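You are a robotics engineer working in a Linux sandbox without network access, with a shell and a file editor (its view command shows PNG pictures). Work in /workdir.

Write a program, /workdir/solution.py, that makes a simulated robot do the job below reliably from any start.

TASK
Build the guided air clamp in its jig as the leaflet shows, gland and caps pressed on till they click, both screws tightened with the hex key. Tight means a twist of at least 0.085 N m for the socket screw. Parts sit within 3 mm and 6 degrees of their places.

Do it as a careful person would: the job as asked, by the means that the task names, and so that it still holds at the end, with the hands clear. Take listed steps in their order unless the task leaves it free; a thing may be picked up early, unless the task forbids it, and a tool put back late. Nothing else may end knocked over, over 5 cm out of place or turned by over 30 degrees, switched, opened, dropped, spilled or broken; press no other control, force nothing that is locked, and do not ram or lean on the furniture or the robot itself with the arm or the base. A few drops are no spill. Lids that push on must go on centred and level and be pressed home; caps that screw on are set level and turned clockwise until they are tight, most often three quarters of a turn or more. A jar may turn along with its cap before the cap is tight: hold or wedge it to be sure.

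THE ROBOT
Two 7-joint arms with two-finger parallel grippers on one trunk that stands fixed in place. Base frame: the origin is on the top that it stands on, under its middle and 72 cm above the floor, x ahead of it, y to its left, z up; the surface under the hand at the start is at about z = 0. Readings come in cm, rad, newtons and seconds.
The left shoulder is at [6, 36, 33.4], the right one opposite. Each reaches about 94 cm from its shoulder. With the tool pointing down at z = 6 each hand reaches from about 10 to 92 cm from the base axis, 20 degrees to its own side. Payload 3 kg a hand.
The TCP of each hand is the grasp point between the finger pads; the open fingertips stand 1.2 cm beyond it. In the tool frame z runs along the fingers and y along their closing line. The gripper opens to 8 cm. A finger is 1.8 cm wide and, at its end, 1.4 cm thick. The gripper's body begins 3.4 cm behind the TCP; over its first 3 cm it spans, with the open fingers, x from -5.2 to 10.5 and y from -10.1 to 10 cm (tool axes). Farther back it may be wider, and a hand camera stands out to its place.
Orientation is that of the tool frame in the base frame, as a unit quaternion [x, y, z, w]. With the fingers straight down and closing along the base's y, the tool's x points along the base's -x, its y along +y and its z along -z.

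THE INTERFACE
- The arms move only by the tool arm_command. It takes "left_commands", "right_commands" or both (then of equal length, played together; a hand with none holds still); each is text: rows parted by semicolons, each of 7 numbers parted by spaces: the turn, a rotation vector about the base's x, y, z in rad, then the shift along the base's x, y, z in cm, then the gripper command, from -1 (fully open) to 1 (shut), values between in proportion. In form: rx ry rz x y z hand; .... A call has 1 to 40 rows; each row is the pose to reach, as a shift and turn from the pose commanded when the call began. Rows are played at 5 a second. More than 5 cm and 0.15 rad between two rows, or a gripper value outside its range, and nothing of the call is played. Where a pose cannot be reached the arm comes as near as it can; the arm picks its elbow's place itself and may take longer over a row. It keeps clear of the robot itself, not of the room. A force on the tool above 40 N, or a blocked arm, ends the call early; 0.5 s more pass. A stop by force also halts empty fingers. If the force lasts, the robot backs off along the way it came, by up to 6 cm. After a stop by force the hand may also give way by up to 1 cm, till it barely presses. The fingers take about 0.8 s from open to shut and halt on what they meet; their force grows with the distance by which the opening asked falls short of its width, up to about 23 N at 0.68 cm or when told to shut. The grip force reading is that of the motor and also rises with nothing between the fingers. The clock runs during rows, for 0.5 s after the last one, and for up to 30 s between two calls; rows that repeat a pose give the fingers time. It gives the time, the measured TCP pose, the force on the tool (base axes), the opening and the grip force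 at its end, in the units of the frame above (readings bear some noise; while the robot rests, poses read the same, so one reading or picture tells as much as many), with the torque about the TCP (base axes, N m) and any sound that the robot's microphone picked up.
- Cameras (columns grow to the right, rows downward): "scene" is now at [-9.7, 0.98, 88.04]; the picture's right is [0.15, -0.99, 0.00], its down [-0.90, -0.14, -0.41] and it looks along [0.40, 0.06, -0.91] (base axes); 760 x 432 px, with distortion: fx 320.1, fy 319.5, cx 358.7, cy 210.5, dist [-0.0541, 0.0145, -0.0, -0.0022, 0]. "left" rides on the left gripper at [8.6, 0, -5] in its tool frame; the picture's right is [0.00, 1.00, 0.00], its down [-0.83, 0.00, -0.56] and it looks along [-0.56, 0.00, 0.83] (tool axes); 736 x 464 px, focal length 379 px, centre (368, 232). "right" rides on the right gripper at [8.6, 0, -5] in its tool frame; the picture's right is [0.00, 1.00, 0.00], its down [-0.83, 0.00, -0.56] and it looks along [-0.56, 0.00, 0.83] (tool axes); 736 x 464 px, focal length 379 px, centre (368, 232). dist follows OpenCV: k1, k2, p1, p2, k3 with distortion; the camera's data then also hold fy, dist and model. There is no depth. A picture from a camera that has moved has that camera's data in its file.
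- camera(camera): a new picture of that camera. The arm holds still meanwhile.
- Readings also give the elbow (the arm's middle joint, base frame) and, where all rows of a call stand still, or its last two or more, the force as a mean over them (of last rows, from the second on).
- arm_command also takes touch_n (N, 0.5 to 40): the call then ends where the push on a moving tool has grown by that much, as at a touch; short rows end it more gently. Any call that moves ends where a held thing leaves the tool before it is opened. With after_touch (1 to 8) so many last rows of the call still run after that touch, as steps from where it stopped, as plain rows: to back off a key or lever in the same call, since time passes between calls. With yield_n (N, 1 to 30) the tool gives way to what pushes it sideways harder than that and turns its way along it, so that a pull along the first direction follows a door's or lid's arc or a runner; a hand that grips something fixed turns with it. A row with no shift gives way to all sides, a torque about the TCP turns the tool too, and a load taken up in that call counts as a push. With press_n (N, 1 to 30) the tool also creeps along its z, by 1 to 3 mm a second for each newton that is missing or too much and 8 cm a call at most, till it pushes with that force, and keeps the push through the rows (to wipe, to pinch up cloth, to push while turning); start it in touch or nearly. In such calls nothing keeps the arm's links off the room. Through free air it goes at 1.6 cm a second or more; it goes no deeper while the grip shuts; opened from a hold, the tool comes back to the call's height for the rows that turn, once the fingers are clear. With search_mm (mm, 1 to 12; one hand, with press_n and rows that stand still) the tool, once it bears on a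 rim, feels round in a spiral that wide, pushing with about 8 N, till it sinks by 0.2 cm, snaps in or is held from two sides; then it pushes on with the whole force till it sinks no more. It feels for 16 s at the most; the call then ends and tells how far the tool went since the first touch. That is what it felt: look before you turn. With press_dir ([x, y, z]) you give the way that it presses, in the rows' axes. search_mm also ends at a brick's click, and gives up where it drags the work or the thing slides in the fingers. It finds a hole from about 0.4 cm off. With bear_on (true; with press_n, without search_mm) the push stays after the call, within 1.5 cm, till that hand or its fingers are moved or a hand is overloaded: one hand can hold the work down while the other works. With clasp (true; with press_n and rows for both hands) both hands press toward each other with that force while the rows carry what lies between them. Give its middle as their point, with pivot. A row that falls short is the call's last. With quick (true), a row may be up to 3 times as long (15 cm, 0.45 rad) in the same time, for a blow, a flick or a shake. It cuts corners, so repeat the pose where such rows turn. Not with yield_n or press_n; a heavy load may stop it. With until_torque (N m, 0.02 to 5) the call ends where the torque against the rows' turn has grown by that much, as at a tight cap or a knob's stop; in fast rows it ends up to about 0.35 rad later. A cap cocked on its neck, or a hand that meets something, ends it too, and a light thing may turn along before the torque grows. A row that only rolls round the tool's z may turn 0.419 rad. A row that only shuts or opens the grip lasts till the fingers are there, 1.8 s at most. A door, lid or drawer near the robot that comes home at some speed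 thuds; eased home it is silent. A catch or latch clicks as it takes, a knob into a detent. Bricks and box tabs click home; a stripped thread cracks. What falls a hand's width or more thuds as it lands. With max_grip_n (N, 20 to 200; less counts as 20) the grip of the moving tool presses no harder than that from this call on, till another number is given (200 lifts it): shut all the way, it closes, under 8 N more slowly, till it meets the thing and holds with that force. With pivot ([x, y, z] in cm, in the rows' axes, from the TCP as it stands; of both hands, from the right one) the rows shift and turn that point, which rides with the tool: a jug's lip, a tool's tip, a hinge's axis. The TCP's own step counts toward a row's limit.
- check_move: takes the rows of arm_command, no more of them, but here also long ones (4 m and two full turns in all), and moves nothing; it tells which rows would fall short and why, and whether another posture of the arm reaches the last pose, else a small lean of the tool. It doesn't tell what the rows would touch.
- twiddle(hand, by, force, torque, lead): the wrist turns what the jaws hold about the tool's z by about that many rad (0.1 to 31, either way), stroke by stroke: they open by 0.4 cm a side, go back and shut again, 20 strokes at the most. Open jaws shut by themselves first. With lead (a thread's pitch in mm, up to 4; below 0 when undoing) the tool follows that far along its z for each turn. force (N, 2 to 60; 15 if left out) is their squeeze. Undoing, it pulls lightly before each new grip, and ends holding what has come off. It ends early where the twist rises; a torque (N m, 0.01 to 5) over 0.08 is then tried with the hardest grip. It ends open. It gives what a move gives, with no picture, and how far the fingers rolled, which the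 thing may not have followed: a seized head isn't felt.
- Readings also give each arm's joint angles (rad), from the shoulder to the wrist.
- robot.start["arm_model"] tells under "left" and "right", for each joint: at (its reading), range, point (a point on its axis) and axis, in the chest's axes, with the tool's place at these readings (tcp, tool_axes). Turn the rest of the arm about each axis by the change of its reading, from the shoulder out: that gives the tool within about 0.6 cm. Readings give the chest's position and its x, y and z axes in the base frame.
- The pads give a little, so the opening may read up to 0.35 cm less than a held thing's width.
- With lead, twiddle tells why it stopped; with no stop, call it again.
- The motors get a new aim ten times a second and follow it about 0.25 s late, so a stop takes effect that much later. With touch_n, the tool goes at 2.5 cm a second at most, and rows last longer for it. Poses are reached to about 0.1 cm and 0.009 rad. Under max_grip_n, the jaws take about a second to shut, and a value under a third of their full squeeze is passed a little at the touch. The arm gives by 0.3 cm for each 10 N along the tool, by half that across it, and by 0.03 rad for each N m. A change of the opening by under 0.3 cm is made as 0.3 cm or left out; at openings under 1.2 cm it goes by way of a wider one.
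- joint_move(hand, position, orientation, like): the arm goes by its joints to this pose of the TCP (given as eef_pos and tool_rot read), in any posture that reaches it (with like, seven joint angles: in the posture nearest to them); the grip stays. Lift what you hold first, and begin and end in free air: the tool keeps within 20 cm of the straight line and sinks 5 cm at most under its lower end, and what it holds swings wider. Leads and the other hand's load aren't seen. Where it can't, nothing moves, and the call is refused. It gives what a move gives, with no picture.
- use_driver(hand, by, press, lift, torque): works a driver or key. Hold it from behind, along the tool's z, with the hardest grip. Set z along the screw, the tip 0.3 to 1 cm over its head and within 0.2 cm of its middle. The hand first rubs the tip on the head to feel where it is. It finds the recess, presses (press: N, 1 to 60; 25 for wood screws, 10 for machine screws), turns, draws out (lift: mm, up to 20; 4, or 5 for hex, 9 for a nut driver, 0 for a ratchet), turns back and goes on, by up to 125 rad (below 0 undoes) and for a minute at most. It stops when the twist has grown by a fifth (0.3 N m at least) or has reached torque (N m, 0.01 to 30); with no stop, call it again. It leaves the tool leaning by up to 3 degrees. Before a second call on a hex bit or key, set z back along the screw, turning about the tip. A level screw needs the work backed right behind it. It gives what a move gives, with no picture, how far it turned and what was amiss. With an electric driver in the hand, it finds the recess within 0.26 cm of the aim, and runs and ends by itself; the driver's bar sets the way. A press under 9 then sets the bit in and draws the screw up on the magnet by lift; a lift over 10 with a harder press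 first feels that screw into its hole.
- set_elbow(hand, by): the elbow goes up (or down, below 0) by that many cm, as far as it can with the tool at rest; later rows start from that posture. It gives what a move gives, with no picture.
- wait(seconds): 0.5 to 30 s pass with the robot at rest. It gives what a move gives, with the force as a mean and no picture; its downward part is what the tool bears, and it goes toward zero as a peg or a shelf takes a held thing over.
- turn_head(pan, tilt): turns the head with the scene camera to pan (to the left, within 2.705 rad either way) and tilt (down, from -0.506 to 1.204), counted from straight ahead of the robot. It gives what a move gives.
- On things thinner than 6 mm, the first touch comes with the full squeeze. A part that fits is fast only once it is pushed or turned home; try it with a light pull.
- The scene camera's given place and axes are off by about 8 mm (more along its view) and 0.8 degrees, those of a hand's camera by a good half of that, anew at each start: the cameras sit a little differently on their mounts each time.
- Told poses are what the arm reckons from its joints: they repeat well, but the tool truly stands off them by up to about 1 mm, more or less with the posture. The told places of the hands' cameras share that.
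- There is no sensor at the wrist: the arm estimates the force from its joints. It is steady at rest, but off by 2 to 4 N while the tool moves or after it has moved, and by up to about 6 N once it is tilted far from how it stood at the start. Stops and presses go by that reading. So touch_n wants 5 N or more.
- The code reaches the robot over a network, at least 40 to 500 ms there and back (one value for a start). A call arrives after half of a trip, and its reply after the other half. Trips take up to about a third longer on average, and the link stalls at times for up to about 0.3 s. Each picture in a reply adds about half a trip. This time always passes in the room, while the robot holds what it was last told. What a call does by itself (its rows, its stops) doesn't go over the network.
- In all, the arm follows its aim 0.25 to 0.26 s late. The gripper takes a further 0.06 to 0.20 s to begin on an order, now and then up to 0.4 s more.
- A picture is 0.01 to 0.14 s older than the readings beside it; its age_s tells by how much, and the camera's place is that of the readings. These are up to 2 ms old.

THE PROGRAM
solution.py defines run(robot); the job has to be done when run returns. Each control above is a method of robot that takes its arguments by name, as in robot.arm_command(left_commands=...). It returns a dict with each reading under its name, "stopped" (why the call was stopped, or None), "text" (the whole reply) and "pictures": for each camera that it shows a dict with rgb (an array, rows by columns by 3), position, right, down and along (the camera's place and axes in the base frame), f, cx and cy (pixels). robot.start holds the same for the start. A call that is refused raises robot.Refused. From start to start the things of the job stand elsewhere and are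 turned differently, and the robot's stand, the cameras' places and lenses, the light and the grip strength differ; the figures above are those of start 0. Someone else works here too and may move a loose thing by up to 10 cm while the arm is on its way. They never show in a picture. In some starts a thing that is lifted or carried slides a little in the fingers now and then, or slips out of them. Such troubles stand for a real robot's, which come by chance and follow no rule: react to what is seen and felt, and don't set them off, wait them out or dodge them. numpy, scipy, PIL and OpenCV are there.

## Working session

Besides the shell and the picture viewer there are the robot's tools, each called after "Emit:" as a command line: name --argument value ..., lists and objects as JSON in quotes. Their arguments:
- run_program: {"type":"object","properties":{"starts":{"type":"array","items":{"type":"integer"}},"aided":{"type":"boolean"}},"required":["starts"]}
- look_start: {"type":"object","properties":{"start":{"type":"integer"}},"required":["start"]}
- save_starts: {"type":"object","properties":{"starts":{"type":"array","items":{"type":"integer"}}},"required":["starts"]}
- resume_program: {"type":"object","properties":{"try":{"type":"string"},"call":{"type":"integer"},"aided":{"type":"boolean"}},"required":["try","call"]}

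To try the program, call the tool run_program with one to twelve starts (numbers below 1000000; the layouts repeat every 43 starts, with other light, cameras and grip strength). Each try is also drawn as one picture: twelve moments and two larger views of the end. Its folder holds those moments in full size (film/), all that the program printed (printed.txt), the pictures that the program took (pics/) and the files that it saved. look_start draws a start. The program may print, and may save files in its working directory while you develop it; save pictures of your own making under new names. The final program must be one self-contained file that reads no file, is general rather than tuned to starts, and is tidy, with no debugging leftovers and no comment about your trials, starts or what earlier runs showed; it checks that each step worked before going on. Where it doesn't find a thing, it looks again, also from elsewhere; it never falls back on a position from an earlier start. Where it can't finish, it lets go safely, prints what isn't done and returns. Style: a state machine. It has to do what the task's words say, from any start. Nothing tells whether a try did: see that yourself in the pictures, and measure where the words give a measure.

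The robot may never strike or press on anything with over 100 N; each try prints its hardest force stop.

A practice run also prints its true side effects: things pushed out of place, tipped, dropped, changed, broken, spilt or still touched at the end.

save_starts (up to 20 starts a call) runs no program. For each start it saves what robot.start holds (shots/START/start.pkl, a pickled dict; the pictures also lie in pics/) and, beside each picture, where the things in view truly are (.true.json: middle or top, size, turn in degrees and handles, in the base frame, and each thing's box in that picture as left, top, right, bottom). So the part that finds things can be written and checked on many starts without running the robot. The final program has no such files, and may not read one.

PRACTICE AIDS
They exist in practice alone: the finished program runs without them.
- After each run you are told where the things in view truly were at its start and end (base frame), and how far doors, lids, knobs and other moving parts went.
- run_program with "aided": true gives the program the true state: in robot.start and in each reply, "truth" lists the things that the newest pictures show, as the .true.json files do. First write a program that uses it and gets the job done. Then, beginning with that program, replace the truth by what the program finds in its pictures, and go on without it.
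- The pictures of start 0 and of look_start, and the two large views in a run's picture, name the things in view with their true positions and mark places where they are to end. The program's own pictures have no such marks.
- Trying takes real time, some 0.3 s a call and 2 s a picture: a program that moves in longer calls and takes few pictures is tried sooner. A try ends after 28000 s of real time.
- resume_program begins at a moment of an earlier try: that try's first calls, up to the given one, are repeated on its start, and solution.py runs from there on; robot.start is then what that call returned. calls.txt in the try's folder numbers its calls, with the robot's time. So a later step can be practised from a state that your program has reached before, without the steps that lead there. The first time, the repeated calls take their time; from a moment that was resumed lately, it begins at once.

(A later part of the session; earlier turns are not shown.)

```bash
cd /workdir && cat src/k_job.py
```

```text
# ----------------------------------------------------------------- the job

class Step:
    """A part, the place in the body's frame where it is let go, and the length of its way in."""

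    def __init__(self, kind, seat, lead, clicks=False, falls=0.0):
        self.kind, self.seat, self.lead, self.clicks, self.falls = kind, upright(*seat), lead, clicks, falls
        self.name = "fit the " + kind
        self.tries = 0


class Tightening:
    """A screw to tighten, at its place in the body's frame."""

    def __init__(self, x):
        self.kind, self.name, self.tries = "key", "tighten a screw", 0
        self.head = upright(x, -2, 5.85)


def leaflet_steps():
    stow = Step("key", (0, 0, SOCKET), 4.6)
    stow.name = "put the key back"
    return ([Step("body", (0, 0, 0), 1.2), Step("piston", (0, 1.3, 0.8), 5.2), Step("ring", (0, 1.3, 5.8), 5.4, falls=3.7),
             Step("gland", (0, 1.3, 5.1), 6.2, clicks=True)]
            + [Step("bush", (x, 1.3, 4.4), 1.6) for x in (3, -3)]
            + [Step("rod", (x, 1.3, 0.8), 6.1) for x in (3, -3)]
            + [Step("plate", (0, 1.3, 9), 2.2)]
            + [Step("cap", (x, 1.3, 10.2), 1.0, clicks=True) for x in (0, 3, -3)]
            + [Step("seal", (0, -2, 2.1), 0.9), Step("block", (0, -2, 2.8), 0.4)]
            + [Step("screw", (x, -2, 3.3), 1.3, falls=1.25) for x in (3, -3)]
            + [Tightening(x) for x in (3, -3)] + [stow])


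BODY_IN_JIG = upright(0, -0.3, 0.8)
TIGHT_TIP = 5.25  # the key's tip is below this height on the body once a screw is down
TIGHT_TWIST = 0.2  # N m; well over what is asked, as the reading is noisy
STROKE = 5 * np.pi / 3
MAX_TRIES = 10


class Job:
    """The state machine: each state does its piece of work and returns the next state."""

    def __init__(self, robot):
        self.robot, self.room = robot, Room(robot)
        self.steps = leaflet_steps()
        self.lost = []  # kinds to look for, each with its last known place
        self.plan = None
        self.misses = 0
        self.home = False  # whether the part in hand has been felt to go all the way in

    @property
    def step(self):
        return self.steps[0]

    @property
    def arm(self):
        return self.room.active

    @property
    def base(self):
        """The thing that the step's part goes into, and the frame of its seat."""
        if self.step.kind == "key" and isinstance(self.step, Step):
            holder = self.room.all("key holder")[0]
            return holder, holder.pose
        jig = self.room.all("jig")[0]
        return jig if self.step.kind == "body" else self.room.all("body")[0], jig.pose @ BODY_IN_JIG

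    def run(self, state):
        while state:
            try:
                state = state()
            except Dropped:
                state = self.note_drop
            except (Trouble, self.robot.Refused) as trouble:
                print("Trouble: %s." % trouble)
                self.step.tries += 1
                state = None if state == self.give_up else self.back_off if self.step.tries < MAX_TRIES else self.give_up

    # Taking stock

    def survey(self):
        room = self.room
        for arm in room.arms:
            arm.move(raised(arm.pose, max(0, 38 - arm.pose[2, 3])))
        for height in (42, 50):
            views = room.overview(height)
            room.table = table_outline(views)
            leaflet = room.add("leaflet", find_leaflet(views, room.things, room.table)[1])
            matches = room.finder("jig", views).search()
            if matches and matches[0][0] > 0.5:
                break
            room.things.remove(leaflet)
        else:
            return self.give_up
        jig = room.add("jig", upright(*matches[0][1][:2, 3], 0, wrap(yaw_of(matches[0][1]) + np.pi / 2, np.pi) - np.pi / 2))
        for arm in room.arms[::-1]:
            close = room.views_of_jig(arm, jig)
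            arm.mount, pose, share = calibrate(close, jig.pose)
            jig.pose = pose if share > 0.6 else jig.pose
            views += close
            for view in views:
                if view.side == arm.side:
                    view.pose = view.told @ arm.mount
        leaflet.pose = room.finder("leaflet", views[:8], leaflet).climb(leaflet.pose, 0.5, (0, 1, 5))[1]
        for kind in room.take_stock(views):
            if not room.seek(kind, jig.middle, views, 12):
                self.lost.append((kind, jig.middle))
        for rack in room.all("rod rack"):
            for x in (-3, 3):
                room.add("rod", rack.pose @ upright(x, 0, SOCKET))
        return self.choose

    def lose(self, things):
        for thing in things:
            self.room.things.remove(thing)
            self.lost.append((thing.kind, thing.middle))
        return self.search

    def search(self):
        """Looks for what has been moved or has fallen."""
        self.lost = [(kind, near) for kind, near in self.lost if not self.room.seek(kind, near)]
        return self.choose

    def note_drop(self):
        arm, plan = self.arm, self.plan
        thing, arm.held = arm.held, None
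        print("The %s slipped out of the fingers." % thing.kind)
        thing.pose = upright(*arm.load[:2, 3])
        if plan.seated and isinstance(self.step, Step) and np.hypot(*(arm.load - plan.place.part)[:2, 3]) < 2:
            self.let_go(-self.base[1][:3, 1])
            return self.check_seat
        self.lose([thing])
        return self.back_off

    def back_off(self):
        """Takes the hand up out of the way."""
        arm = self.arm
        if not arm.held and arm.width < 1:
            arm.grip(min(8, arm.opening + 0.8))
        height = HOVER - arm.load[2, 3] if arm.held else 22 - arm.pose[2, 3]
        if height > 1:
            arm.rise(height)
        return self.put_back if arm.held else self.search

    # Fetching a part

    def choose(self):
        if not self.steps:
            return self.finish
        step = self.step
        step.tries += 1
        wanted = [thing for thing in self.room.all(step.kind) if not thing.fitted]
        if not wanted or step.tries > MAX_TRIES:
            return self.give_up
        if isinstance(step, Tightening) and not wanted[0].standing:
            self.steps.insert(0, leaflet_steps()[-1])
            return self.choose
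        seat = self.base[1] @ (raised(step.head, 0.6) if isinstance(step, Tightening) else step.seat)
        self.plan = Planner(self.room).toward(wanted, seat)
        return self.approach if self.plan else self.give_up

    def approach(self):
        room, arm, pick, thing = self.room, self.plan.arm, self.plan.pick, self.plan.thing
        if not room.travel(arm, pick.hover, pick.above) or not arm.reaches(pick.tool):
            arm.shunned.append(pick.tool)
            return self.choose
        near = [other for other in room.things if other.kind in SITES and not other.fitted
                and np.linalg.norm(other.middle - thing.middle) < 18]
        moved = room.gone(arm.look(), near)
        return self.lose(moved) if moved else self.grasp

    def sight(self, thing):
        """Fits the thing in a new picture; tells whether it is there."""
        view = self.room.screen(self.arm.look(), thing)
        fits = [fit_edges([view], thing.kind, thing.pose)]
        if fits[0][1] < 0.7:
            fits.append(fit_edges([view], thing.kind, thing.pose, (24, 16, 12, 8, 6, 4, 3, 2, 1.5), 0.6))
        pose, share = max(fits, key=lambda fit: fit[1])
        if share > 0.45:
            thing.pose = pose
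        return share > 0.45

    def grasp(self):
        arm, grip, thing = self.arm, self.plan.grip, self.plan.thing
        thing.pose = self.plan.pick.part
        arm.width = grip.opening
        tips = carried(self.plan.pick.tool[None], grip.fingers)[0, :, 2].min()
        top = apply(thing.pose, np.vstack(thing.shape.corners))[:, 2].max()
        if not arm.move(raised(self.plan.pick.tool, max(2.0, top - tips + 1))) or not self.sight(thing):
            self.lose([thing])
            return self.back_off
        if grip.width > 7:
            self.straddle(thing, grip)
        else:
            tool = thing.pose @ grip.tool
            arm.move(raised(tool, 0.8), touch_n=8) and arm.feel(tool, 8, 0.2)
            if np.linalg.norm(arm.pose[:3, 3] - tool[:3, 3]) > 0.3:
                arm.shunned.append(tool)
                self.lose([thing])
                return self.back_off
        arm.grip(0)
        if not -0.4 < arm.opening - grip.width < 0.2 + 2 * grip.spare:
            self.lose([thing])
            return self.back_off
        arm.held, arm.in_hand = thing, inverse(arm.pose) @ thing.pose
        arm.in_hand[1, 3] = inverse(grip.tool)[1, 3]
        self.misses, self.home = 0, False
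        return self.lift

    def straddle(self, thing, grip):
        """Gets the open fingers round a part as long as they are wide: one tip goes down first and nudges it along."""
        arm = self.arm

        def leaning(angle, slide, height):
            tip = np.array([4 * side, 0, 0.08])
            rotation = turn([0, angle * side, 0])
            return thing.pose @ frame(tip - rotation @ tip + (slide * side, 0, height), rotation) @ grip.tool

        for side in (1, -1) * 3:
            for _ in range(6):
                if arm.opening < 7.995:
                    arm.grip(7)
                    arm.grip(8)
            arm.move(leaning(0.055, 0.25, 0.9))
            arm.play([leaning(0.055, 0.25, 0.6)] + [leaning(0.055, 0.25 - 0.1 * k, 0.33) for k in (0, 0, 1, 2, 3, 4)]
                     + [leaning(0.055 * (1 - k / 8), -0.15 - 0.006 * k, 0.33) for k in range(1, 9)]
                     + [leaning(0, -0.2, height) for height in (0.2, 0.1, 0, 0)], touch_n=25)
            if arm.pose[2, 3] - leaning(0, 0, 0)[2, 3] < 0.2:
                thing.pose = thing.pose @ frame((-0.2 * side, 0, 0))
                return
            arm.move(leaning(0, 0, 2.5))
            if not self.sight(thing):
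                break
        self.lose([thing])
        raise Trouble("the fingers do not go round the %s" % thing.kind)

    def lift(self):
        arm = self.arm
        if not arm.rise(self.plan.pick.hover[2, 3] - arm.pose[2, 3]):
            raise Trouble("the %s does not come free" % arm.held.kind)
        return self.carry

    def carry(self):
        arm, place = self.arm, self.plan.place
        if not self.room.travel(arm, place.hover, place.above) or not arm.reaches(place.tool):
            arm.shunned.append(place.tool)
            raise Trouble("the %s arm does not get there with the %s" % (arm.side, arm.held.kind))
        if not self.plan.seated:
            return self.set_down
        return self.aim_key if isinstance(self.step, Tightening) else self.insert

    # Putting a part down

    def put_back(self):
        """Takes the held part back to where it came from."""
        self.plan = Plan(self.arm.held, self.plan.pick, self.plan.pick, False)
        return self.carry

    def lower(self, part, lead, slack, beyond=0.35):
        """Feels the held part down to a pose by a way in of that length; tells whether it got there."""
        arm, deep = self.arm, lead > 1.8
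        goal = arm.holding_at(part)
        if arm.move(raised(goal, lead + 0.3)) and (not deep or arm.feel(raised(goal, lead - 1.2))):
            arm.feel(raised(goal, -beyond), 6 + 2 * deep, 0.1 + 0.1 * deep)
        for _ in range(2):
            if arm.pose[2, 3] - goal[2, 3] > slack and beyond:
                arm.press(10, search_mm=3)
        return arm.pose[2, 3] - goal[2, 3] < slack

    def set_down(self):
        arm, thing, part = self.arm, self.arm.held, self.plan.place.part
        lead = max(0.8, floor_at(part[:3, 3], self.room.others(thing)) - part[2, 3])
        arm.move(arm.holding_at(raised(part, lead + 1.7)))
        self.inspect(arm.look())
        self.lower(part, lead, 0.6)
        thing.pose, thing.moves = shifted(arm.load, UP * (part[2, 3] - arm.load[2, 3])), thing.moves + 1
        self.let_go(-arm.pose[:3, 2] * (1, 1, 0))
        there = self.sight(thing)
        arm.rise(self.plan.place.hover[2, 3] - arm.pose[2, 3])
        return self.choose if there else self.lose([thing])

    def let_go(self, away):
        """Opens and goes up; fingers that cannot open wider than the part first slide off it sideways."""
        arm = self.arm
        arm.held = None
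        arm.grip(self.plan.grip.opening)
        if self.plan.grip.width > 7:
            arm.feel(shifted(arm.pose, unit(away) * 2.6), 15, 0.15)
            arm.move(shifted(arm.pose, unit(away) * 1.4 + UP * 2))
        else:
            arm.rise(3)

    # Fitting a part

    def inspect(self, view):
        """Measures how the part sits in the fingers, where it may have slid or turned."""
        arm = self.arm
        arm.held.pose = arm.load
        self.room.screen(view, arm.held)
        down = view.tool[2, :3] * (-1, 0, -1)
        fits = []
        for slide, pitch in ((0, 0), (0.3, 0), (0, 0.1), (0, -0.1), (0.65, 0), (0.3, 0.2), (0.3, -0.2)):
            start = frame(down * slide, turn([0, pitch, 0])) @ arm.in_hand
            values, share, count = align(
                lambda change: [(view, arm.held.shape, view.tool @ frame(change[:3], turn(change[3:])) @ start, view.pose)],
                [0.15, 0.03, 0.15, 0.005, 0.05, 0.005], (8, 6, 4, 3, 2, 1.5, 1.5))
            fits.append((share * (count > 15) - 0.13 * bool(fits), frame(values[:3], turn(values[3:])) @ start))
            if share > 0.8:
                break
        share, pose = max(fits, key=lambda fit: fit[0])
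        if share > 0.4:
            arm.in_hand = pose

    def measure_work(self, view):
        """The small move that takes the work from where it is thought to be to where the view shows it."""
        arm, (base, _) = self.arm, self.base
        fitted = [thing for thing in self.room.others(base) if thing.fitted and base.kind == "body"]
        shape, middle, fits = base.shape, UP * base.shape.height, []
        for thing in fitted:
            shape = shape.joined(thing.shape, apply(inverse(base.pose), thing.pose[:3, 3]))
        if arm.held:
            arm.held.pose = arm.load
        self.room.screen(view, base, *fitted)
        for reaches in ((6, 4, 3, 2, 1.5, 1.5), (16, 12, 8, 6, 4, 3, 2, 1.5)):
            fits.append(align(lambda change: [(view, shape, nudge(base.pose, change, middle), view.pose)],
                              [0.15, 0.15, 0.08, 0.003, 0.003, 0.015], reaches))
            if fits[-1][1] > 0.65:
                break
        values, share, _ = max(fits, key=lambda fit: fit[1])
        return nudge(base.pose, values * (share > 0.4), middle) @ inverse(base.pose)

    def insert(self):
        arm, step, part = self.arm, self.step, self.plan.place.part
        beside_tower = step.kind in ("seal", "block")
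        over = shifted(part, UP * 2.5 - 4 * self.base[1][:3, 1]) if beside_tower else raised(part, step.lead + 1.1)
        if not arm.move(arm.holding_at(over)):
            raise Trouble("something is in the way of the %s" % step.kind)
        view = arm.look()
        self.inspect(view)
        part = self.measure_work(view) @ part
        if step.kind in ROUNDS:
            part = spun(part, yaw_of(inverse(part) @ arm.load))
        if beside_tower:
            arm.move(arm.holding_at(raised(part, 2.5)))
        arm.sounds.clear()
        if self.lower(part, step.lead, 0.6 if step.clicks else 0.32, 0.35 * (step.kind != "screw")):
            return self.click if step.clicks else self.release
        self.misses += 1
        arm.rise(part[2, 3] + step.lead + 2.5 - arm.load[2, 3])
        if self.misses >= 3:
            raise Trouble("the %s does not go in" % step.kind)
        return self.insert

    def click(self):
        for force in (28, 30):
            self.arm.press(force)
            if "snap" in "".join(self.arm.sounds):
                return self.release
        return self.press_with_fingertips

    def press_with_fingertips(self):
        """Lets the part go and presses on its top: on a cap's middle, or on both sides of the piston rod."""
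        arm, step, thing = self.arm, self.step, self.arm.held
        part = arm.load
        self.let_go(UP)
        arm.grip(1.3 if step.kind == "gland" else 0)
        tips = carried(arm.pose[None], self.plan.grip.fingers)[0]
        tips = tips[tips[:, 2] < tips[:, 2].min() + 0.1, :3].mean(0)
        arm.move(shifted(arm.pose, apply(part, UP * thing.shape.height) + UP * 0.5 - tips))
        arm.press(30, 15)
        arm.rise(3)
        self.home = "snap" in "".join(arm.sounds)
        return self.check_seat

    def release(self):
        self.home = True
        self.let_go(-self.base[1][:3, 1])
        return self.check_seat

    def seen_in_seat(self, view, thing):
        """How high over its seat the view shows the part; None if it does not show it there."""
        if view is None:
            return None
        seat = self.measure_work(view) @ thing.pose
        if thing.kind == "ring":
            # It lies in the bore's shade, where only its redness tells it from the metal round it.
            inner, outer = (view.redness(apply(seat, circle(0, 0, diameter, 3.9)[0])) for diameter in (2.0, 3.3))
            return 0.0 if inner > outer + 0.17 else None
        self.room.screen(view, thing)
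        fits = []
        for height in (0, 0.5):
            start = raised(seat, height)
            values, share, count = align(lambda change: [(view, thing.shape, shifted(start, change), view.pose)],
                                         [0.08, 0.08, 0.15], (6, 4, 3, 2, 1.5))
            fits.append((share * (count > 25) - 0.2 * height, height + values[2]))
        share, height = max(fits)
        return height if share > 0.5 else None

    def check_seat(self):
        """Looks whether the part is in its seat, if need be a second time from above."""
        room, arm, step, thing = self.room, self.arm, self.step, self.plan.thing
        thing.pose = raised(self.plan.place.part, -step.falls)
        height = None if step.kind == "ring" else self.seen_in_seat(arm.look(), thing)
        arm.rise(self.plan.place.hover[2, 3] - arm.pose[2, 3])
        if height is None:
            aside = -self.base[1][:2, 1] * 6 * (step.kind != "ring")
            height = self.seen_in_seat(room.look_at(thing.middle, aside, 29), thing)
        if height is None:
            if not self.home:
                return self.lose([thing])
            room.things.remove(thing)
            if room.seek(thing.kind, thing.middle, looks=3):
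                return self.choose
            room.things.append(thing)
        elif not self.home and (height > 0.3 or step.clicks):
            thing.pose = raised(thing.pose, height)
            return self.choose
        thing.fitted = step.kind != "key"
        self.steps.pop(0)
        return self.choose

    # Tightening

    def aim_key(self):
        """Measures key and work from in front of the tower, then brings the key's tip over the screw's head."""
        arm, (_, body) = self.arm, self.base
        arm.move(arm.holding_at(upright(*apply(body @ self.step.head, (0, -7, 1.6)), yaw_of(arm.load))))
        facing = yaw_of(body) - np.pi / 2 - yaw_of(arm.pose)
        middle = arm.free_turn - STROKE / 2
        self.roll(middle + np.clip(wrap(facing - middle), -STROKE / 2, STROKE / 2))
        view = arm.look()
        self.inspect(view)
        # The camera hardly sees a lean of the key toward it, so after each miss the tip is sought elsewhere.
        arm.in_hand[0, 3] += (0, 0.2, -0.2, 0.4, -0.4)[self.misses % 5]
        body = self.measure_work(view) @ body
        self.floor, self.head, self.depths = body[2, 3], (body @ self.step.head)[:3, 3], []
        for height in (1.6, 0.6):
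            arm.move(arm.holding_at(upright(*(self.head + UP * height), yaw_of(arm.load))))
        return self.stroke

    def roll(self, angle, pace=0.4, **options):
        """Turns the key about the upright line through its tip."""
        arm = self.arm
        for step in (pace, 0.145):
            shares = np.linspace(0, 1, int(np.ceil(abs(angle) / step)) + 1)[1:]
            poses = [nudge(arm.pose, np.r_[0, 0, 0, UP * angle * share], arm.in_hand[:3, 3]) for share in shares]
            try:
                return arm.play(poses + poses[-1:] * (not options), **options) if poses else True
            except self.robot.Refused:
                continue
        raise Trouble("the wrist does not turn")

    def draw_out(self):
        """Eases the key within the socket's play and lifts it out."""
        arm = self.arm
        for ease in (0.14, -0.07, 0.14, -0.21):
            self.roll(ease, 0.07)
            if arm.feel(raised(arm.pose, self.head[2] + 0.55 - arm.load[2, 3]), 8, 0.25) \
                    or arm.load[2, 3] > self.head[2] + 0.3:
                return
        raise Trouble("the key sticks in the screw")

    def stroke(self):
        """Turns the wrist back, sets the key into the socket and turns it as far as the wrist or the screw goes."""
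        arm = self.arm
        self.roll(arm.free_turn)
        idle, loaded, yaw = [arm.twist], [], yaw_of(arm.load)
        arm.move(arm.holding_at(upright(*self.head[:2], arm.load[2, 3], yaw)))
        idle.append(arm.twist)
        arm.feel(arm.holding_at(upright(*self.head[:2], self.head[2] - 1.4, yaw)), 5, 0.2)
        free = self.roll(-STROKE, 0.22, press_n=6, until_torque=0.4)
        self.depths.append(arm.load[2, 3] - self.floor)
        if not free and self.depths[-1] < TIGHT_TIP:
            self.roll(-0.05)
            for _ in range(3):
                self.roll(-0.04)
                loaded.append(arm.twist)
        self.draw_out()
        if loaded and np.mean(loaded) - np.mean(idle + [arm.twist]) > TIGHT_TWIST:
            screw = min(self.room.all("screw"), key=lambda thing: np.linalg.norm(thing.middle - self.head))
            screw.pose = raised(screw.pose, -0.65)
            self.steps.pop(0)
            return self.next_with_key
        if len(self.depths) > 3 and min(self.depths[-3:]) > min(self.depths[:-3]) - 0.04 \
                or len(self.depths) > 1 and min(self.depths) > 5.7:
            self.misses += 1
            if self.misses > 5:
                raise Trouble("the key does not drive the screw")
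            arm.rise(1.5)
            return self.aim_key
        return self.stroke

    def next_with_key(self):
        arm, pick = self.arm, self.plan.pick
        self.misses = 0
        if isinstance(self.step, Tightening):
            arm.rise(1.5)
            return self.aim_key
        arm.rise(HOVER - arm.load[2, 3])
        self.plan = Plan(arm.held, pick, pick, True)
        return self.carry

    # Ending

    def finish(self):
        print("The clamp is built, both screws are tight and the key is back in its holder.")

    def give_up(self):
        """Sets down what the hand holds, where it came from if the arm gets there, and lifts the hand."""
        arm = self.arm
        print("Not done: %s." % ", ".join(step.name for step in self.steps))
        if arm.held:
            pick = self.plan.pick
            arm.rise(max(0, HOVER - arm.load[2, 3]))
            self.room.travel(arm, pick.hover, pick.above)
            arm.feel(raised(arm.pose, -arm.load[2, 3] - 1), 6, 0.6)
            arm.held = None
            arm.grip(min(8, arm.opening + 1))
        arm.rise(max(0, 26 - arm.pose[2, 3]))


def run(robot):
    job = Job(robot)
    job.run(job.survey)
```

```bash
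cd /workdir && cat src/j_room.py src/e_kin.py src/f_room.py src/x_dev.py src/d_parts.py
```

```text
# ---------------------------------------------------------------- the room

KIT = {"key": 1, "rod rack": 1, "bush rack": 1, "screw rack": 1, "key holder": 1, "body": 1, "block": 1, "plate": 1,
       "seal": 1, "gland": 1, "piston": 1, "ring": 1, "cap": 3, "bush": 2, "screw": 2}
SOCKET = 0.4  # height of the holes' floors in the racks


def camera_at(eye, yaw, tilt):
    axes = tool_axes(yaw, tilt)
    return frame(np.asarray(eye) - axes @ CAMERA[:3, 3], axes)


def fit_edges(views, kind, pose, reaches=(8, 6, 4, 3, 2, 1.5), shift=0.4, lift=0.03, lean=None):
    """The pose at which a thing's edges fit the views, and the share of them that was found."""
    shape, standing = SHAPES[kind], abs(pose[2, 2]) > 0.97
    lean = lean or (1e-5 if standing else 0.03)
    spread = [shift, shift, lift, lean, lean, 1e-5 if standing and kind in ROUNDS else 0.06]
    middle = UP * shape.height / 2
    values, share, _ = align(lambda change: [(view, shape, nudge(pose, change, middle), view.pose) for view in views],
                             spread, reaches)
    return nudge(pose, values, middle), share


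def calibrate(views, jig):
    """How a hand camera sits, where the jig is and how well that fits, from views of the jig from several sides."""
    def unpack(values):
        return frame(guess + values[:3], turn(values[3:6])), nudge(jig, np.r_[values[6:9], 0, 0, values[9]])

    def scene(values):
        mount, pose = unpack(values)
        return [(view, SHAPES["jig"], pose, view.told @ mount) for view in views]

    fits = []
    for guess in np.vstack([np.zeros(3), 0.6 * np.eye(3)[::-1], -0.6 * np.eye(3)[::-1]]):
        values, share, _ = align(scene, [0.5] * 3 + [0.01] * 3 + [0.4, 0.4, 0.05, 0.015], (16, 12, 8, 6, 4, 3, 2, 2, 1.5, 1.5))
        fits.append((*unpack(values), share))
        if share > 0.78:
            break
    return max(fits, key=lambda fit: fit[2])


class Room:
    """What is known of the table and the things on it, and how the arms get about and look round."""

    def __init__(self, robot):
        self.robot = robot
        self.arms = [Arm(robot, side) for side in SIDES]
        self.active = self.arms[0]
        self.things = [Thing("mast", np.eye(4))] + [Thing("arm base", upright(*arm.chain.base[:2])) for arm in self.arms]
        self.table = None

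    def all(self, kind):
        return [thing for thing in self.things if thing.kind == kind]

    def others(self, *left_out):
        return [thing for thing in self.things if thing not in left_out]

    def add(self, kind, pose):
        self.things.append(Thing(kind, pose))
        return self.things[-1]

    # Getting about

    def gaps(self, arm, joints):
        """Room round the arm and its load in each posture."""
        balls = [HAND[::5], [(0, y, -0.8, 2.2) for y in np.linspace(-1, 1, 3) * (arm.opening / 2 + 0.5)]]
        if arm.held:
            balls.append(carried(arm.in_hand[None], cover(arm.held.shape.solids, 2, 0.3))[0])
        balls = np.concatenate([carried(arm.chain.forward(joints)[0], np.vstack(balls)), link_balls(arm.chain, joints)], 1)
        obstacles = [thing for thing in self.others(arm.held) if thing.kind not in ROBOT]
        return np.minimum(clearance(balls, obstacles, 3), (balls[..., 2] - balls[..., 3]).min(1))

    def go(self, arm, pose, joints):
        """Takes the lowest way with room to a pose; a way that the robot refuses is left for the next one."""
        middle = frame((36, 20 * arm.sign, 42), tool_axes(0, 0))
        for lift, detour in ((0, False), (10, False), (20, False), (20, True)):
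            ends = [raised(end, np.clip(42 - end[2, 3], 0, lift)) for end in (arm.pose, pose)]
            postures = list(arm.chain.solve(ends, np.array([arm.joints, joints]), 20)[0])
            if detour:
                ends.insert(1, middle)
                postures.insert(1, arm.chain.solve([middle])[0][0])
            stops = [arm.joints] + postures + [joints]
            gaps = self.gaps(arm, np.vstack([np.linspace(start, end, 14) for start, end in zip(stops, stops[1:])]))
            if gaps.min() < min(1.0, gaps[0] - 0.1, gaps[-1] - 0.1) and not detour:
                continue
            try:
                if ends[0][2, 3] > arm.pose[2, 3] + 1:
                    arm.move(ends[0], 4)
                for end, posture in zip(ends[1:], postures[1:]):
                    arm.glide(end, posture)
                if ends[-1][2, 3] > pose[2, 3] + 0.01:
                    arm.glide(pose, joints)
                return True
            except self.robot.Refused:
                continue
        return False

    def park(self, arm):
        pose = frame((-26, 76 * arm.sign, 46), tool_axes(2.25 * arm.sign, 0))
        if np.linalg.norm(arm.pose[:3, 3] - pose[:3, 3]) > 3 and not self.go(arm, pose, arm.chain.solve([pose])[0][0]):
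            raise Trouble("the %s arm cannot get out of the way" % arm.side)

    def travel(self, arm, pose, joints):
        for other in self.arms:
            if other is not arm:
                self.park(other)
        self.active = arm
        return self.go(arm, pose, joints)

    # Looking round

    def look_from(self, arms, poses, costs=0.0):
        """A view from the best of the tool poses that an arm can take, or None."""
        options = []
        for arm in arms if len(poses) else ():
            joints, margins = arm.chain.solve(poses)
            balls = np.concatenate([carried(np.array(poses), HAND[::5]), link_balls(arm.chain, joints)], 1)
            good = (margins > 0.15) & (self.gaps(arm, joints) > 1.5) & (clearance(balls, self.things[:3]) > 0)
            effort = costs + 0.6 * np.abs(joints - arm.joints).max(1) + 3 * (arm is not self.active)
            options += [(effort[i], arm, poses[i], joints[i]) for i in np.flatnonzero(good)]
        for _, arm, pose, joints in sorted(options, key=lambda option: option[0])[:9:3]:
            if self.travel(arm, pose, joints):
                if arm.width < 8:
                    arm.grip(8)
                return arm.look()
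        return None

    def look_at(self, point, aside=(0, 0), height=26.0):
        """A view of a point from about so high and so far aside of it, or None."""
        wish = np.r_[point[:2] + aside, height]
        shifts = [np.zeros(3)] + [turn(UP * k * np.pi / 3) @ (reach, 0, 0) for reach in (6, 13) for k in range(6)]
        poses, costs = [], []
        for shift, lift, yaw, tilt in itertools.product(shifts, (0, 9), np.arange(8) * np.pi / 4, (0.1, 0.4, 0.75)):
            pose = camera_at(wish + shift + UP * lift, yaw, tilt)
            x, y, z = apply(inverse(pose @ CAMERA), point)
            if abs(x) < 0.55 * z and -0.33 * z < y < 0.12 * z:
                poses.append(pose)
                costs.append(0.3 * (np.linalg.norm(shift) + lift))
        return self.look_from(sorted(self.arms, key=lambda arm: arm is not self.active), poses, np.array(costs))

    def screen(self, view, *left_out):
        """Tells the view what may hide a thing."""
        view.screens = [(thing.shape.solids, thing.pose) for thing in self.others(*left_out) if thing.shape.height < 15
                        and np.linalg.norm(thing.pose[:2, 3] - left_out[0].pose[:2, 3]) < 14]
        return view

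    def finder(self, kind, views, *left_out):
        return Finder(kind, views, self.others(*left_out), self.table)

    def overview(self, height):
        views = []
        for arm in self.arms:
            for x, y, yaw, tilt in ((44, 14, 0, 30), (44, 50, 0, 30), (24, 54, 40, 38), (18, 12, -40, 30)):
                pose = camera_at((x, y * arm.sign, height), np.radians(yaw * arm.sign), np.radians(tilt))
                if self.travel(arm, pose, arm.chain.solve([pose])[0][0]):
                    views.append(arm.look())
        return views

    def views_of_jig(self, arm, jig):
        bearing = np.arctan2(*(jig.middle - arm.chain.base)[1::-1])
        views = []
        for yaw, tilt, x, y in ((0, 35, 0, 7), (0, 5, 0, -6), (60, 35, -3, -7), (-70, 30, 3, 6), (-150, 35, 0, -5), (-150, 5, 0, 6)):
            poses, costs = [], []
            for more, height in itertools.product((0, -20, 20, -45, 45, -80, 80), (19, 25)):
                heading = bearing + np.radians(yaw * arm.sign + more)
                camera = frame(UP * height, tool_axes(heading, np.radians(tilt))) @ CAMERA
                aim = jig.middle + turn(UP * heading) @ (x, y, 0)
                poses.append(camera_at(aim + camera[:3, 2] * (camera[2, 3] - aim[2]) / camera[2, 2], heading, np.radians(tilt)))
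                costs.append(abs(more) / 10 + (height - 19) / 2)
            views.append(self.look_from([arm], poses, np.array(costs)))
        return [view for view in views if view]

    def levels(self, kind, point):
        """Heights that a thing near a point may rest at."""
        if kind not in ROLLS:
            return [0.0]
        near = [thing for thing in self.things if thing.standing and thing.shape.height < 10
                and np.hypot(*(thing.middle - point)[:2]) < thing.shape.radius + 20]
        tops = [thing.pose[2, 3] + centre[2] + half[2] for thing in near for _, centre, half in thing.shape.solids
                if half[0] > 1.1]
        return sorted({0.0} | {round(top, 1) for top in tops})

    def examine(self, kind, point):
        """The pose of a thing near a point, from three close views; None if it is not there."""
        bearing = np.arctan2(*((36, 0) - point[:2])[::-1])
        views = [self.look_at(point, turn(UP * (bearing + angle))[:2, 0] * 9) for angle in (-2, 0, 2)]
        views = [view for view in views if view]
        return self.identify(kind, views, point) if views else None

    def identify(self, kind, views, point):
        finder, rolls = self.finder(kind, views), ROLLS.get(kind, (0,))
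        matches = finder.search(rolls, self.levels(kind, point), point, 7)
        if kind == "key":
            matches += finder.search((0,), (SOCKET,), point, 7)
        matches = [match for match in distinct(matches) if match[0] > 0.25][:6]
        leans = [None] * len(matches)
        if kind in ROLLS:
            matches += [finder.climb(pose, 0.5, range(6)) for _, pose in matches[:3]]
            leans += [0.06] * 3
        results = []
        for (score, pose), lean in zip(matches, leans):
            for view in views:
                self.screen(view, Thing(kind, pose))
            pose, share = fit_edges(views, kind, pose, (5, 4, 3, 2, 1.5), 0.2, 0.2 if lean else 0.03, lean)
            score = finder.score(pose)
            if score > 0.4 and score + share > 0.95:
                results.append((score + share - 0.12 * bool(lean), pose))
        return max(results, key=lambda result: result[0])[1] if results else None

    def seek(self, kind, near, views=(), looks=24):
        """Looks for a thing, first near a point and then wherever the table has been seen least."""
        outline = self.table[:, :2].astype(np.float32)
        spots = np.array([(x, y, 0.0) for x in range(-2, 72, 4) for y in range(-90, 91, 4)
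                          if cv2.pointPolygonTest(outline, (x, y), False) > 0])
        spots = spots[clearance(np.c_[spots, np.zeros(len(spots))][:, None], self.things) > -1.5]
        seen, checked, views = np.linalg.norm(spots - near, axis=1) / 40, [], list(views)
        for _ in range(looks):
            if not views:
                target = spots[seen.argmin()]
                seen[np.linalg.norm(spots - target, axis=1) < 7] += 1
                views = [view for view in [self.look_at(target, height=34)] if view]
            for view in views:
                pixels = view.project(spots)
                shown = np.flatnonzero(view.inside(pixels, 30))
                columns, rows = pixels[shown].astype(int).T
                seen[shown[unexplained(view, self.things, self.table)[rows, columns] != UNSEEN]] += 0.7
            matches = self.finder(kind, views).search(ROLLS.get(kind, (0,)), self.levels(kind, near))
            if kind == "key":
                matches += self.finder(kind, views).search((0,), (SOCKET,))
            for score, pose in distinct(matches)[:4]:
                point = Thing(kind, pose).middle
                if score > 0.33 and all(np.hypot(*(point - other)[:2]) > 4 for other in checked):
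                    checked.append(point)
                    pose = self.examine(kind, point)
                    if pose is not None:
                        return self.add(kind, pose)
            views = []
        return None

    def take_stock(self, views):
        """Enters the things that the views show clearly; returns the kinds that are left."""
        missing = [kind for kind, count in KIT.items() for _ in range(count - len(self.all(kind)))]
        for least in (0.75, 0.62, 0.55):
            for kind in list(missing):
                matches = self.finder(kind, views).search(levels=(SOCKET,) if kind == "key" else (0.0,))
                if not matches or matches[0][0] < least:
                    continue
                score, pose = matches[0]
                rivals = [other for other in set(missing) if other != kind and PAINTS[other][0] == PAINTS[kind][0]]
                if all(match[0] < score for other in rivals if other != "key"
                       for match in self.finder(other, views).search(near=pose[:3, 3], reach=3)):
                    missing.remove(kind)
                    self.settle(self.add(kind, pose), views)
        return missing

    def settle(self, thing, views):
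        """Fits a thing's edges in the views that show most of it; the body's outline does not tell its front."""
        def shown(view):
            distance = np.linalg.norm(view.pose[:3, 3] - thing.middle)
            return trace(self.screen(view, thing), thing.shape, thing.pose)[2].sum() / distance ** 0.5

        views = sorted(views, key=shown)[-3:]
        starts = [thing.pose]
        if thing.kind == "body":
            finder = self.finder("body", views, thing)
            starts += [finder.climb(spun(thing.pose, k * np.pi / 2), 0.7, (0, 1, 5))[1] for k in (1, 2, 3)]
        pose, share = max((fit_edges(views, thing.kind, start, (5, 4, 3, 2), 0.25) for start in starts), key=lambda fit: fit[1])
        if share > 0.5 or thing.kind == "body":
            thing.pose = pose

    def gone(self, view, things):
        """The loose things in whose place the view shows the bare table."""
        result = []
        for thing in things:
            if not (thing.kind == "rod" and thing.standing) and view.inside(view.project(thing.middle), 20):
                hulls = painted(thing.kind, thing.pose)
                if (colours(view)[fill(view.size, outlines(view, hulls, thing.pose))] == TABLE).mean() > 0.7:
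                    result.append(thing)
        return result

# -------------------------------------------------------------- kinematics

class Chain:
    """Forward and inverse kinematics of one arm, for many postures at once."""

    def __init__(self, model, chest):
        self.zero = np.array(model["at"], float)
< truncated lines 290-314 >
...:3, 2] - self.base
        bearing = np.arctan2(wrist[:, 1], wrist[:, 0])
        joints = np.tile([0.0, 0.2, 0.0, 2.3, 0.0, 0.9, 0.0], (len(poses), 1))
        joints[:, 0] = self.mirror * bearing
        yaw = np.arctan2(-poses[:, 0, 1], poses[:, 1, 1])
        middle = (self.low[6] + self.high[6]) / 2
        joints[:, 6] = middle + wrap(self.mirror * (bearing - yaw) - middle)
        return np.clip(joints, self.low + 0.1, self.high - 0.1)

    def solve(self, poses, start=None, rounds=45):
        """Postures for the poses and their margin to the joints' ends (negative: not reached)."""
        poses = np.asarray(poses)
        joints = self.seed(poses) if start is None else np.array(np.broadcast_to(start, (len(poses), 7)))
        for left in range(rounds, -1, -1):
            tool, points, axes = self.forward(joints)
            error = np.c_[(poses[:, :3, 3] - tool[:, :3, 3]) / 30,
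                          turn_vector(poses[:, :3, :3] @ tool[:, :3, :3].transpose(0, 2, 1))]
            if left == 0:
                break
            jacobian = np.concatenate([np.cross(axes, tool[:, None, :3, 3] - points) / 30, axes], 2)
            forward = jacobian.transpose(0, 2, 1)
            back = jacobian @ np.linalg.inv(forward @ jacobian + 2e-3 * np.eye(6))
            wish = np.maximum(self.low + 0.35 - joints, 0) - np.maximum(joints - self.high + 0.35, 0)
            wish[:, 2] -= 0.25 * joints[:, 2]
            wish *= 0.6 * (left > 5)
            step = wish + (back @ (error - (forward @ wish[..., None])[..., 0])[..., None])[..., 0]
            step /= np.maximum(1, np.abs(step).max(1, keepdims=True) / 0.35)
            joints = np.clip(joints + step, self.low, self.high)
        margin = np.minimum(joints - self.low, self.high - joints).min(1)
        return joints, np.where(np.linalg.norm(error, axis=1) < 0.004, margin, -1.0)



# --------------------------------------------------------- room and grasps

class Thing:
    def __init__(self, kind, pose):
        self.kind, self.pose, self.shape = kind, pose, SHAPES[kind]
        self.fitted = False
        self.moves = 0

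    @property
    def middle(self):
        return apply(self.pose, UP * self.shape.height / 2)

    @property
    def standing(self):
        return self.pose[2, 2] > 0.97

    def distance(self, points):
        """Distance of points from the thing; the space under an upright thing counts as part of it."""
        local = apply(inverse(self.pose), points)
        result = np.full(len(points), np.inf)
        for is_round, centre, half in self.shape.solids:
            gaps = np.abs(local - centre) - half
            if self.standing:
                gaps[:, 2] = local[:, 2] - centre[2] - half[2]
            if is_round:
                gaps = np.c_[np.hypot(*(local - centre)[:, :2].T) - half[0], gaps[:, 2]]
            result = np.minimum(result, np.linalg.norm(np.maximum(gaps, 0), axis=1) + np.minimum(gaps.max(1), 0))
        return result


def resting(kind, roll):
    """The pose of a part that lies on the table, rolled by so many degrees."""
    rotation = turn([np.radians(roll), 0, 0])
    return frame(-UP * (np.vstack(SHAPES[kind].corners) @ rotation[2]).min(), rotation)


def floor_at(point, things):
    """Height of what lies under a point."""
    tops = [0.0]
    for thing in things:
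        x, y, _ = apply(inverse(thing.pose), point)
        tops += [thing.pose[2, 3] + centre[2] + half[2] for _, centre, half in thing.shape.solids
                 if thing.standing and abs(x - centre[0]) < half[0] and abs(y - centre[1]) < half[1]]
    return max(tops)


def clearance(balls, things, reach=1.0):
    """Least gap, up to reach, between each set of balls (n, m, 4) and the things."""
    flat = balls.reshape(-1, 4)
    gaps = np.full(len(flat), float(reach))
    low, high = flat[:, :3] - flat[:, 3:] - reach, flat[:, :3] + flat[:, 3:] + reach
    for thing in things:
        corners = apply(thing.pose, np.vstack(thing.shape.corners))
        (left, front, _), (right, back, top) = corners.min(0), corners.max(0)
        near = np.flatnonzero(low[:, 2] < top)
        near = near[(low[near, 0] < right) & (high[near, 0] > left) & (low[near, 1] < back) & (high[near, 1] > front)]
        if len(near):
            gaps[near] = np.minimum(gaps[near], thing.distance(flat[near, :3]) - flat[near, 3])
    return gaps.reshape(balls.shape[:2]).min(1, initial=reach)


def cover(solids, spacing, radius):
    """Balls (x, y, z, radius) on the surfaces of the solids' boxes."""
    points = []
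    for _, centre, half in solids:
        grid = np.stack(np.meshgrid(*[np.linspace(-1, 1, int(np.ceil(2 * size / spacing)) + 1) for size in half]), -1)
        points.append(centre + half * grid[np.abs(grid).max(-1) == 1])
    points = np.vstack(points)
    return np.c_[points, np.full(len(points), radius)]


def carried(poses, balls):
    """Balls that ride with each of the poses."""
    centres = balls[:, :3] @ poses[:, :3, :3].transpose(0, 2, 1) + poses[:, None, :3, 3]
    return np.concatenate([centres, np.broadcast_to(balls[:, 3:], centres.shape[:2] + (1,))], 2)


HAND = np.vstack([cover([box(0, 0, 4, 20.4, -8, -3.4), box(-4, 0, 2.4, 3.2, -7.9, -4.5)], 1.2, 0.45),
                  carried(CAMERA[None], cover([box(0, 0, 2.6, 2.6, -2.9, -0.3)], 0.9, 0.25))[0],
                  [(0, y, -9.5, 3.2) for y in np.linspace(-8, 8, 7)],
                  np.linspace((3, 0, -8.7, 0.85), (8, 0, -7.15, 0.85), 7)])
SIGHT = np.linspace((1.2, 0, 0, 0.3), (*CAMERA[:3, 3], 0.3), 8)  # the line from the grasp to the camera


def link_balls(chain, joints):
    """Balls round the wrist and the forearm in each posture."""
    tools, points, axes = chain.forward(joints)
    wrist = carried(tools, np.array([(0, 0, -15, 6), (0, -4, -13, 5), (0, 0, -21, 7)]))
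    elbow, bend, across = points[:, 3], points[:, 5], axes[:, 5]
    centres = [bend, bend + 6 * across, bend - 6 * across] + [bend + (elbow - bend) * k for k in (0.25, 0.5, 0.75)]
    radii = np.broadcast_to(np.array([7.5, 7, 7, 10.5, 10, 9])[:, None], (len(tools), 6, 1))
    return np.concatenate([wrist, np.concatenate([np.stack(centres, 1), radii], 2)], 1)


import pickle, os, time, builtins, traceback, base64, sys
np.set_printoptions(precision=2,suppress=True,linewidth=200)
LOG=open('log.txt','w')
def log(*a): builtins.print(*a,file=LOG,flush=True)
def print(*a): builtins.print(*a); log('PRINT',*a)
NAMES={'cylinder body':'body','piston':'piston','bumper ring':'ring','rod gland':'gland','guide bush':'bush','guide rod':'rod','push plate':'plate','lock cap':'cap','seal plate':'seal','port block':'block','socket screw':'screw','tee handle hex key':'key','leaflet':'leaflet'}
D={'calls':0,'clock':0,'n':0,'job':None,'truth':[],'view':None}
class Spy:
    def __init__(s,r): s.r=r; s.start=r.start; s.Refused=r.Refused
    def __getattr__(s,k):
        f=getattr(s.r,k)
        def g(**o):
            try: r=f(**o)
            except s.Refused as e:
                log('      REFUSED',k,str(e)[:150]); raise
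            finally: D['calls']+=1
            D['clock']=r.get('clock',D['clock']); D['reply']=r
            if k=='camera': D['truth']=r.get('truth',[])
            if k=='check_move' and 'short' in r['text']: log('      CHECK',r['text'][:170])
            return r
        return g
_play=Arm.play
def play(a,poses,**o):
    try: return _play(a,poses,**o)
    finally:
        r=D['reply']; e=a.pose[:3,3]-poses[-1][:3,3]
        if a.stopped or r.get('heard') or 'press_n' in o or np.linalg.norm(e)>.3 or abs(a.opening-getattr(a,'lw',8))>.12 and a.width==0:
            log(f'      [{len(poses)} {" ".join(f"{k[:6]}={v}" for k,v in o.items() if k!="press_dir")}] z={a.pose[2,3]:.2f} err',e,'f',r[a.side+'_force'],'w',a.opening,a.stopped[:60],r.get('heard',''),('T %s'%r[a.side+'_ft_torque'][2]) if 'until_torque' in o else '')
        a.lw=a.opening
Arm.play=play
_look=Arm.look
def look(a):
    v=_look(a); D['n']+=1; v.n=D['n']; D['view']=v
    job=D['job']
    pickle.dump({'jpg':cv2.imencode('.png',v.rgb[:,:,::-1].astype(np.uint8))[1],'told':v.told,'mount':a.mount,'w':v.opening,'side':a.side,'truth':D['truth'],'f':v.focal,'c':v.centre,
       'things':[(t.kind,t.pose,t.fitted) for t in job.room.things if t is not a.held],'held':a.held and (a.held.kind,a.in_hand),'table':job.room.table},open(f'v{v.n:03d}.pkl','wb'))
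    return v
Arm.look=look
_align=align
def align(scene,spread,reaches=(4,3,2,1.5,1.5)):
    r=_align(scene,spread,reaches); who=sys._getframe(1).f_code.co_name; up=sys._getframe(2).f_code.co_name
    if who in('inspect','measure_work','calibrate','seen_in_seat') or up in('sight',):
        items=scene(r[0]); v=items[-1][0]
        log(f'      {who if who!="fit_edges" else up} v{v.n}',r[0][:3],np.degrees(r[0][3:6]).round(1),f'{r[1]:.2f}/{r[2]}')
        if len(items)==1:
            k=next((k for k,s in SHAPES.items() if s is items[0][1]),'body'); pickle.dump((k,items[0][2],r[1],v.screens),open(f'v{v.n:03d}.fit','ab'))
    return r
def against_truth(t):
    c=[u for u in D['truth'] if NAMES.get(u['name'])==t.kind]
    if not c: return ''
    u=min(c,key=lambda u:np.linalg.norm(u['centre']-t.middle)); return f"TRUE {u['centre']} tilt {u['tilt']} yaw {u['yaw']}"
_seek=Room.seek
def seek(room,kind,near,*a,**o):
    t=_seek(room,kind,near,*a,**o)
    log('   SEEK',kind,near,'->',t and (t.middle,'tilt',round(np.degrees(np.arccos(t.pose[2,2].clip(-1,1)))),against_truth(t)),f'v{D["n"]}')
    return t
Room.seek=seek
def save(job):
    r=job.room
    pickle.dump({'mounts':[a.mount for a in r.arms],'things':[(t.kind,t.pose,t.fitted) for t in r.things],'table':r.table,'left':len(job.steps),'lost':job.lost,'active':r.arms.index(r.active)},open(f's{D["calls"]:04d}.pkl','wb'))
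def watch(name):
    f=getattr(Job,name)
    def g(job):
        if name=='choose': save(job)
        if name not in('lift','carry','release','approach'): log(f'{name} call {D["calls"]} t={D["clock"]:.0f}',job.steps[0].kind if name=='choose' and job.steps else '')
        n=f(job)
        if name=='choose' and n and n.__name__=='approach':
            p=job.plan; log('   PLAN',p.thing.kind,p.arm.side,'seat' if p.seated else f'aside {p.place.part[:3,3]}',f'c{p.cost:.1f} tilt',round(np.degrees(np.arcsin(p.pick.tool[2,0]))),'from',p.thing.middle,'grip',p.grip.tool[:3,3],'w',p.grip.width)
        if name=='stroke': log(f'      depth {job.depths[-1]:.2f}')
        if name=='survey': log('   STOCK lost',job.lost)
        return n
    g.__name__=name; setattr(Job,name,g)
for name in [k for k,v in vars(Job).items() if callable(v) and v.__code__.co_argcount==1 and k not in('draw_out',)]: watch(name)
_lower=Job.lower
def lower(job,part,*a):
    r=_lower(job,part,*a); log(f'      height {job.arm.load[2,3]-part[2,3]:.2f}'); return r
Job.lower=lower
_seen=Job.seen_in_seat
def seen(job,view,thing):
    r=_seen(job,view,thing); log('      SEAT',thing.kind,r if r is None else round(r,2),view and f'v{view.n}'); return r
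Job.seen_in_seat=seen
_roll=Job.roll
def roll(job,angle,*a,**o):
    r=_roll(job,angle,*a,**o); log(f'      roll {angle:.2f} T {job.arm.twist}'); return r
Job.roll=roll
STATE=None
def run(robot):
    job=D['job']=Job(Spy(robot)); first=job.survey
    if STATE:
        r=job.room; r.things[:]=[]; r.table=STATE['table']; job.steps=job.steps[-STATE['left']:]; job.lost=STATE['lost']; r.active=r.arms[STATE['active']]; first=job.choose
        for a,m in zip(r.arms,STATE['mounts']): a.mount=m; a.width=min(8,a.opening)
        for k,p,f in STATE['things']: r.add(k,p).fitted=f
    try: job.run(first)
    except Exception: print(traceback.format_exc())
    log('END',D['clock'])


# ------------------------------------------------------------------- parts
# Sizes are in cm. A part's frame has its origin under its middle and x along its length.

CAMERA = frame((8.62, 0, -5.01), turn(turn_vector([[0, -0.8269, -0.5624], [1, 0, 0], [0, -0.5624, 0.8269]])))


def holes(places, y, diameter, z):
    return [circle(x, y, diameter, z) for x in places]


def rack(length, width, height, places, bore):
    feet = [box(side * (length / 2 + 1), 0, 2, 2.36, 0, 0.4) for side in (-1, 1)]
    return Shape([box(0, 0, length, width, 0, height)] + feet, holes(places, 0, bore, height))


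SHAPES = {
    "jig": Shape([disc(i * 5.91, j * 4, 0.97, 1.97, 2.35) for i in (-1, 1) for j in (-1, 1)],
                 rectangle(0, 0, 13.93, 10.33, 1.97) + rectangle(0, -0.3, 9.01, 6.79, 1.97),
                 [box(i * 5.75, 0, 2.45, 10.35, 0, 1.97) for i in (-1, 1)]
                 + [box(0, 4.14, 13.95, 2.07, 0, 1.97), box(0, -4.44, 13.95, 1.47, 0, 1.97), box(0, 0, 13.95, 10.35, 0, 0.8)]),
    "body": Shape([box(0, 1.3, 8.8, 4, 0, 6), box(0, -2, 8.8, 2.6, 0, 2.1)]
                  + [disc(x, -2, 0.57, 2.1, 2.95) for x in (-1.2, 1.2)],
                  holes([0], 1.3, 2.48, 6) + holes([-3, 3], 1.3, 1.58, 6) + holes([-3, 3], -2, 0.68, 2.1)),
    "piston": Shape([disc(0, 0, 2.42, 0, 1.3), disc(0, 0, 1, 1.3, 8.2), disc(0, 0, 0.68, 8.2, 10.4)]),
    "ring": Shape([disc(0, 0, 2.3, 0, 0.95)], holes([0], 0, 1.1, 0.95)),
    "gland": Shape([disc(0, 0, 3.3, 0.9, 1.8), disc(0, 0, 2.4, 0, 0.9)], holes([0], 0, 1.16, 1.8)),
    "bush": Shape([disc(0, 0, 2.13, 1.6, 2.5), disc(0, 0, 1.48, 0, 1.6)], holes([0], 0, 1.2, 2.5)),
    "rod": Shape([disc(0, 0, 1, 0, 8.2), disc(0, 0, 0.68, 8.2, 10.4)]),
    "plate": Shape([box(0, 0, 8.8, 3, 0, 1.2)], holes([-3, 0, 3], 0, 0.82, 1.2)),
    "cap": Shape([disc(0, 0, 1.8, 0, 1.27)], holes([0], 0, 1.44, 1.5) + holes([0], 0, 0.75, 0),
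                 [disc(0, 0, 1.4, 1.27, 1.5)]),
    "seal": Shape([box(0, 0, 7.97, 2.36, 0, 0.66)], holes([-3, -1.2, 1.2, 3], 0, 0.7, 0.66)),
    "block": Shape([box(0, 0, 8, 2.4, 0, 1.8)] + [disc(x, 0, 1.25, 1.8, 3) for x in (-1.1, 1.1)],
                   holes([-3, 3], 0, 0.7, 1.8)),
    "screw": Shape([disc(0, 0, 1, 3.2, 3.8), disc(0, 0, 0.58, 0, 3.2)]),
    "key": Shape([box(0, 0, 6.11, 1.71, 12.35, 14.05), disc(0, 0, 0.55, 0, 12.3)], rounding=0.5),
    "rod rack": rack(9.58, 3.18, 2.98, [-3, 3], 1.2),
    "bush rack": rack(8.38, 3.18, 2.3, [-2.6, 2.6], 1.69),
    "screw rack": rack(7.18, 2.78, 2.18, [-2.2, 2.2], 0.6),
    "key holder": rack(3.58, 3.18, 4.98, [0], 0.6),
    "leaflet": Shape([], [], [box(0, 0, 42.5, 19.7 - 19 * step / 20, 0, 26.6 * (step + 1) / 20) for step in range(20)],
                     [np.vstack([solid_corners(box(0, 0, 42, 19.2, 0, 0)), solid_corners(box(0, 0, 42, 1, 0, 26.5))])]),
    "mast": Shape([], [], [disc(0, 0, 12, 0, 6), box(1, 0, 14.4, 9, 0, 12), box(-5, 0, 13, 8, 0, 90)],
                  [solid_corners(solid) for solid in (disc(0, 0, 11, 0, 6), box(0, 0, 13.4, 7, 4, 12), box(-5, 0, 13, 8, 0, 90))]),
    "arm base": Shape([], [], [disc(0, 0, 20.4, 0, 45), box(-6.5, 0, 14, 19.5, 0, 2.5)],
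                      [solid_corners(solid) for solid in (disc(0, 0, 14.6, 0, 40), box(-6.5, 0, 14, 19.5, 0, 2))]),
}
ROUNDS = ("piston", "ring", "gland", "bush", "rod", "cap", "screw")
```

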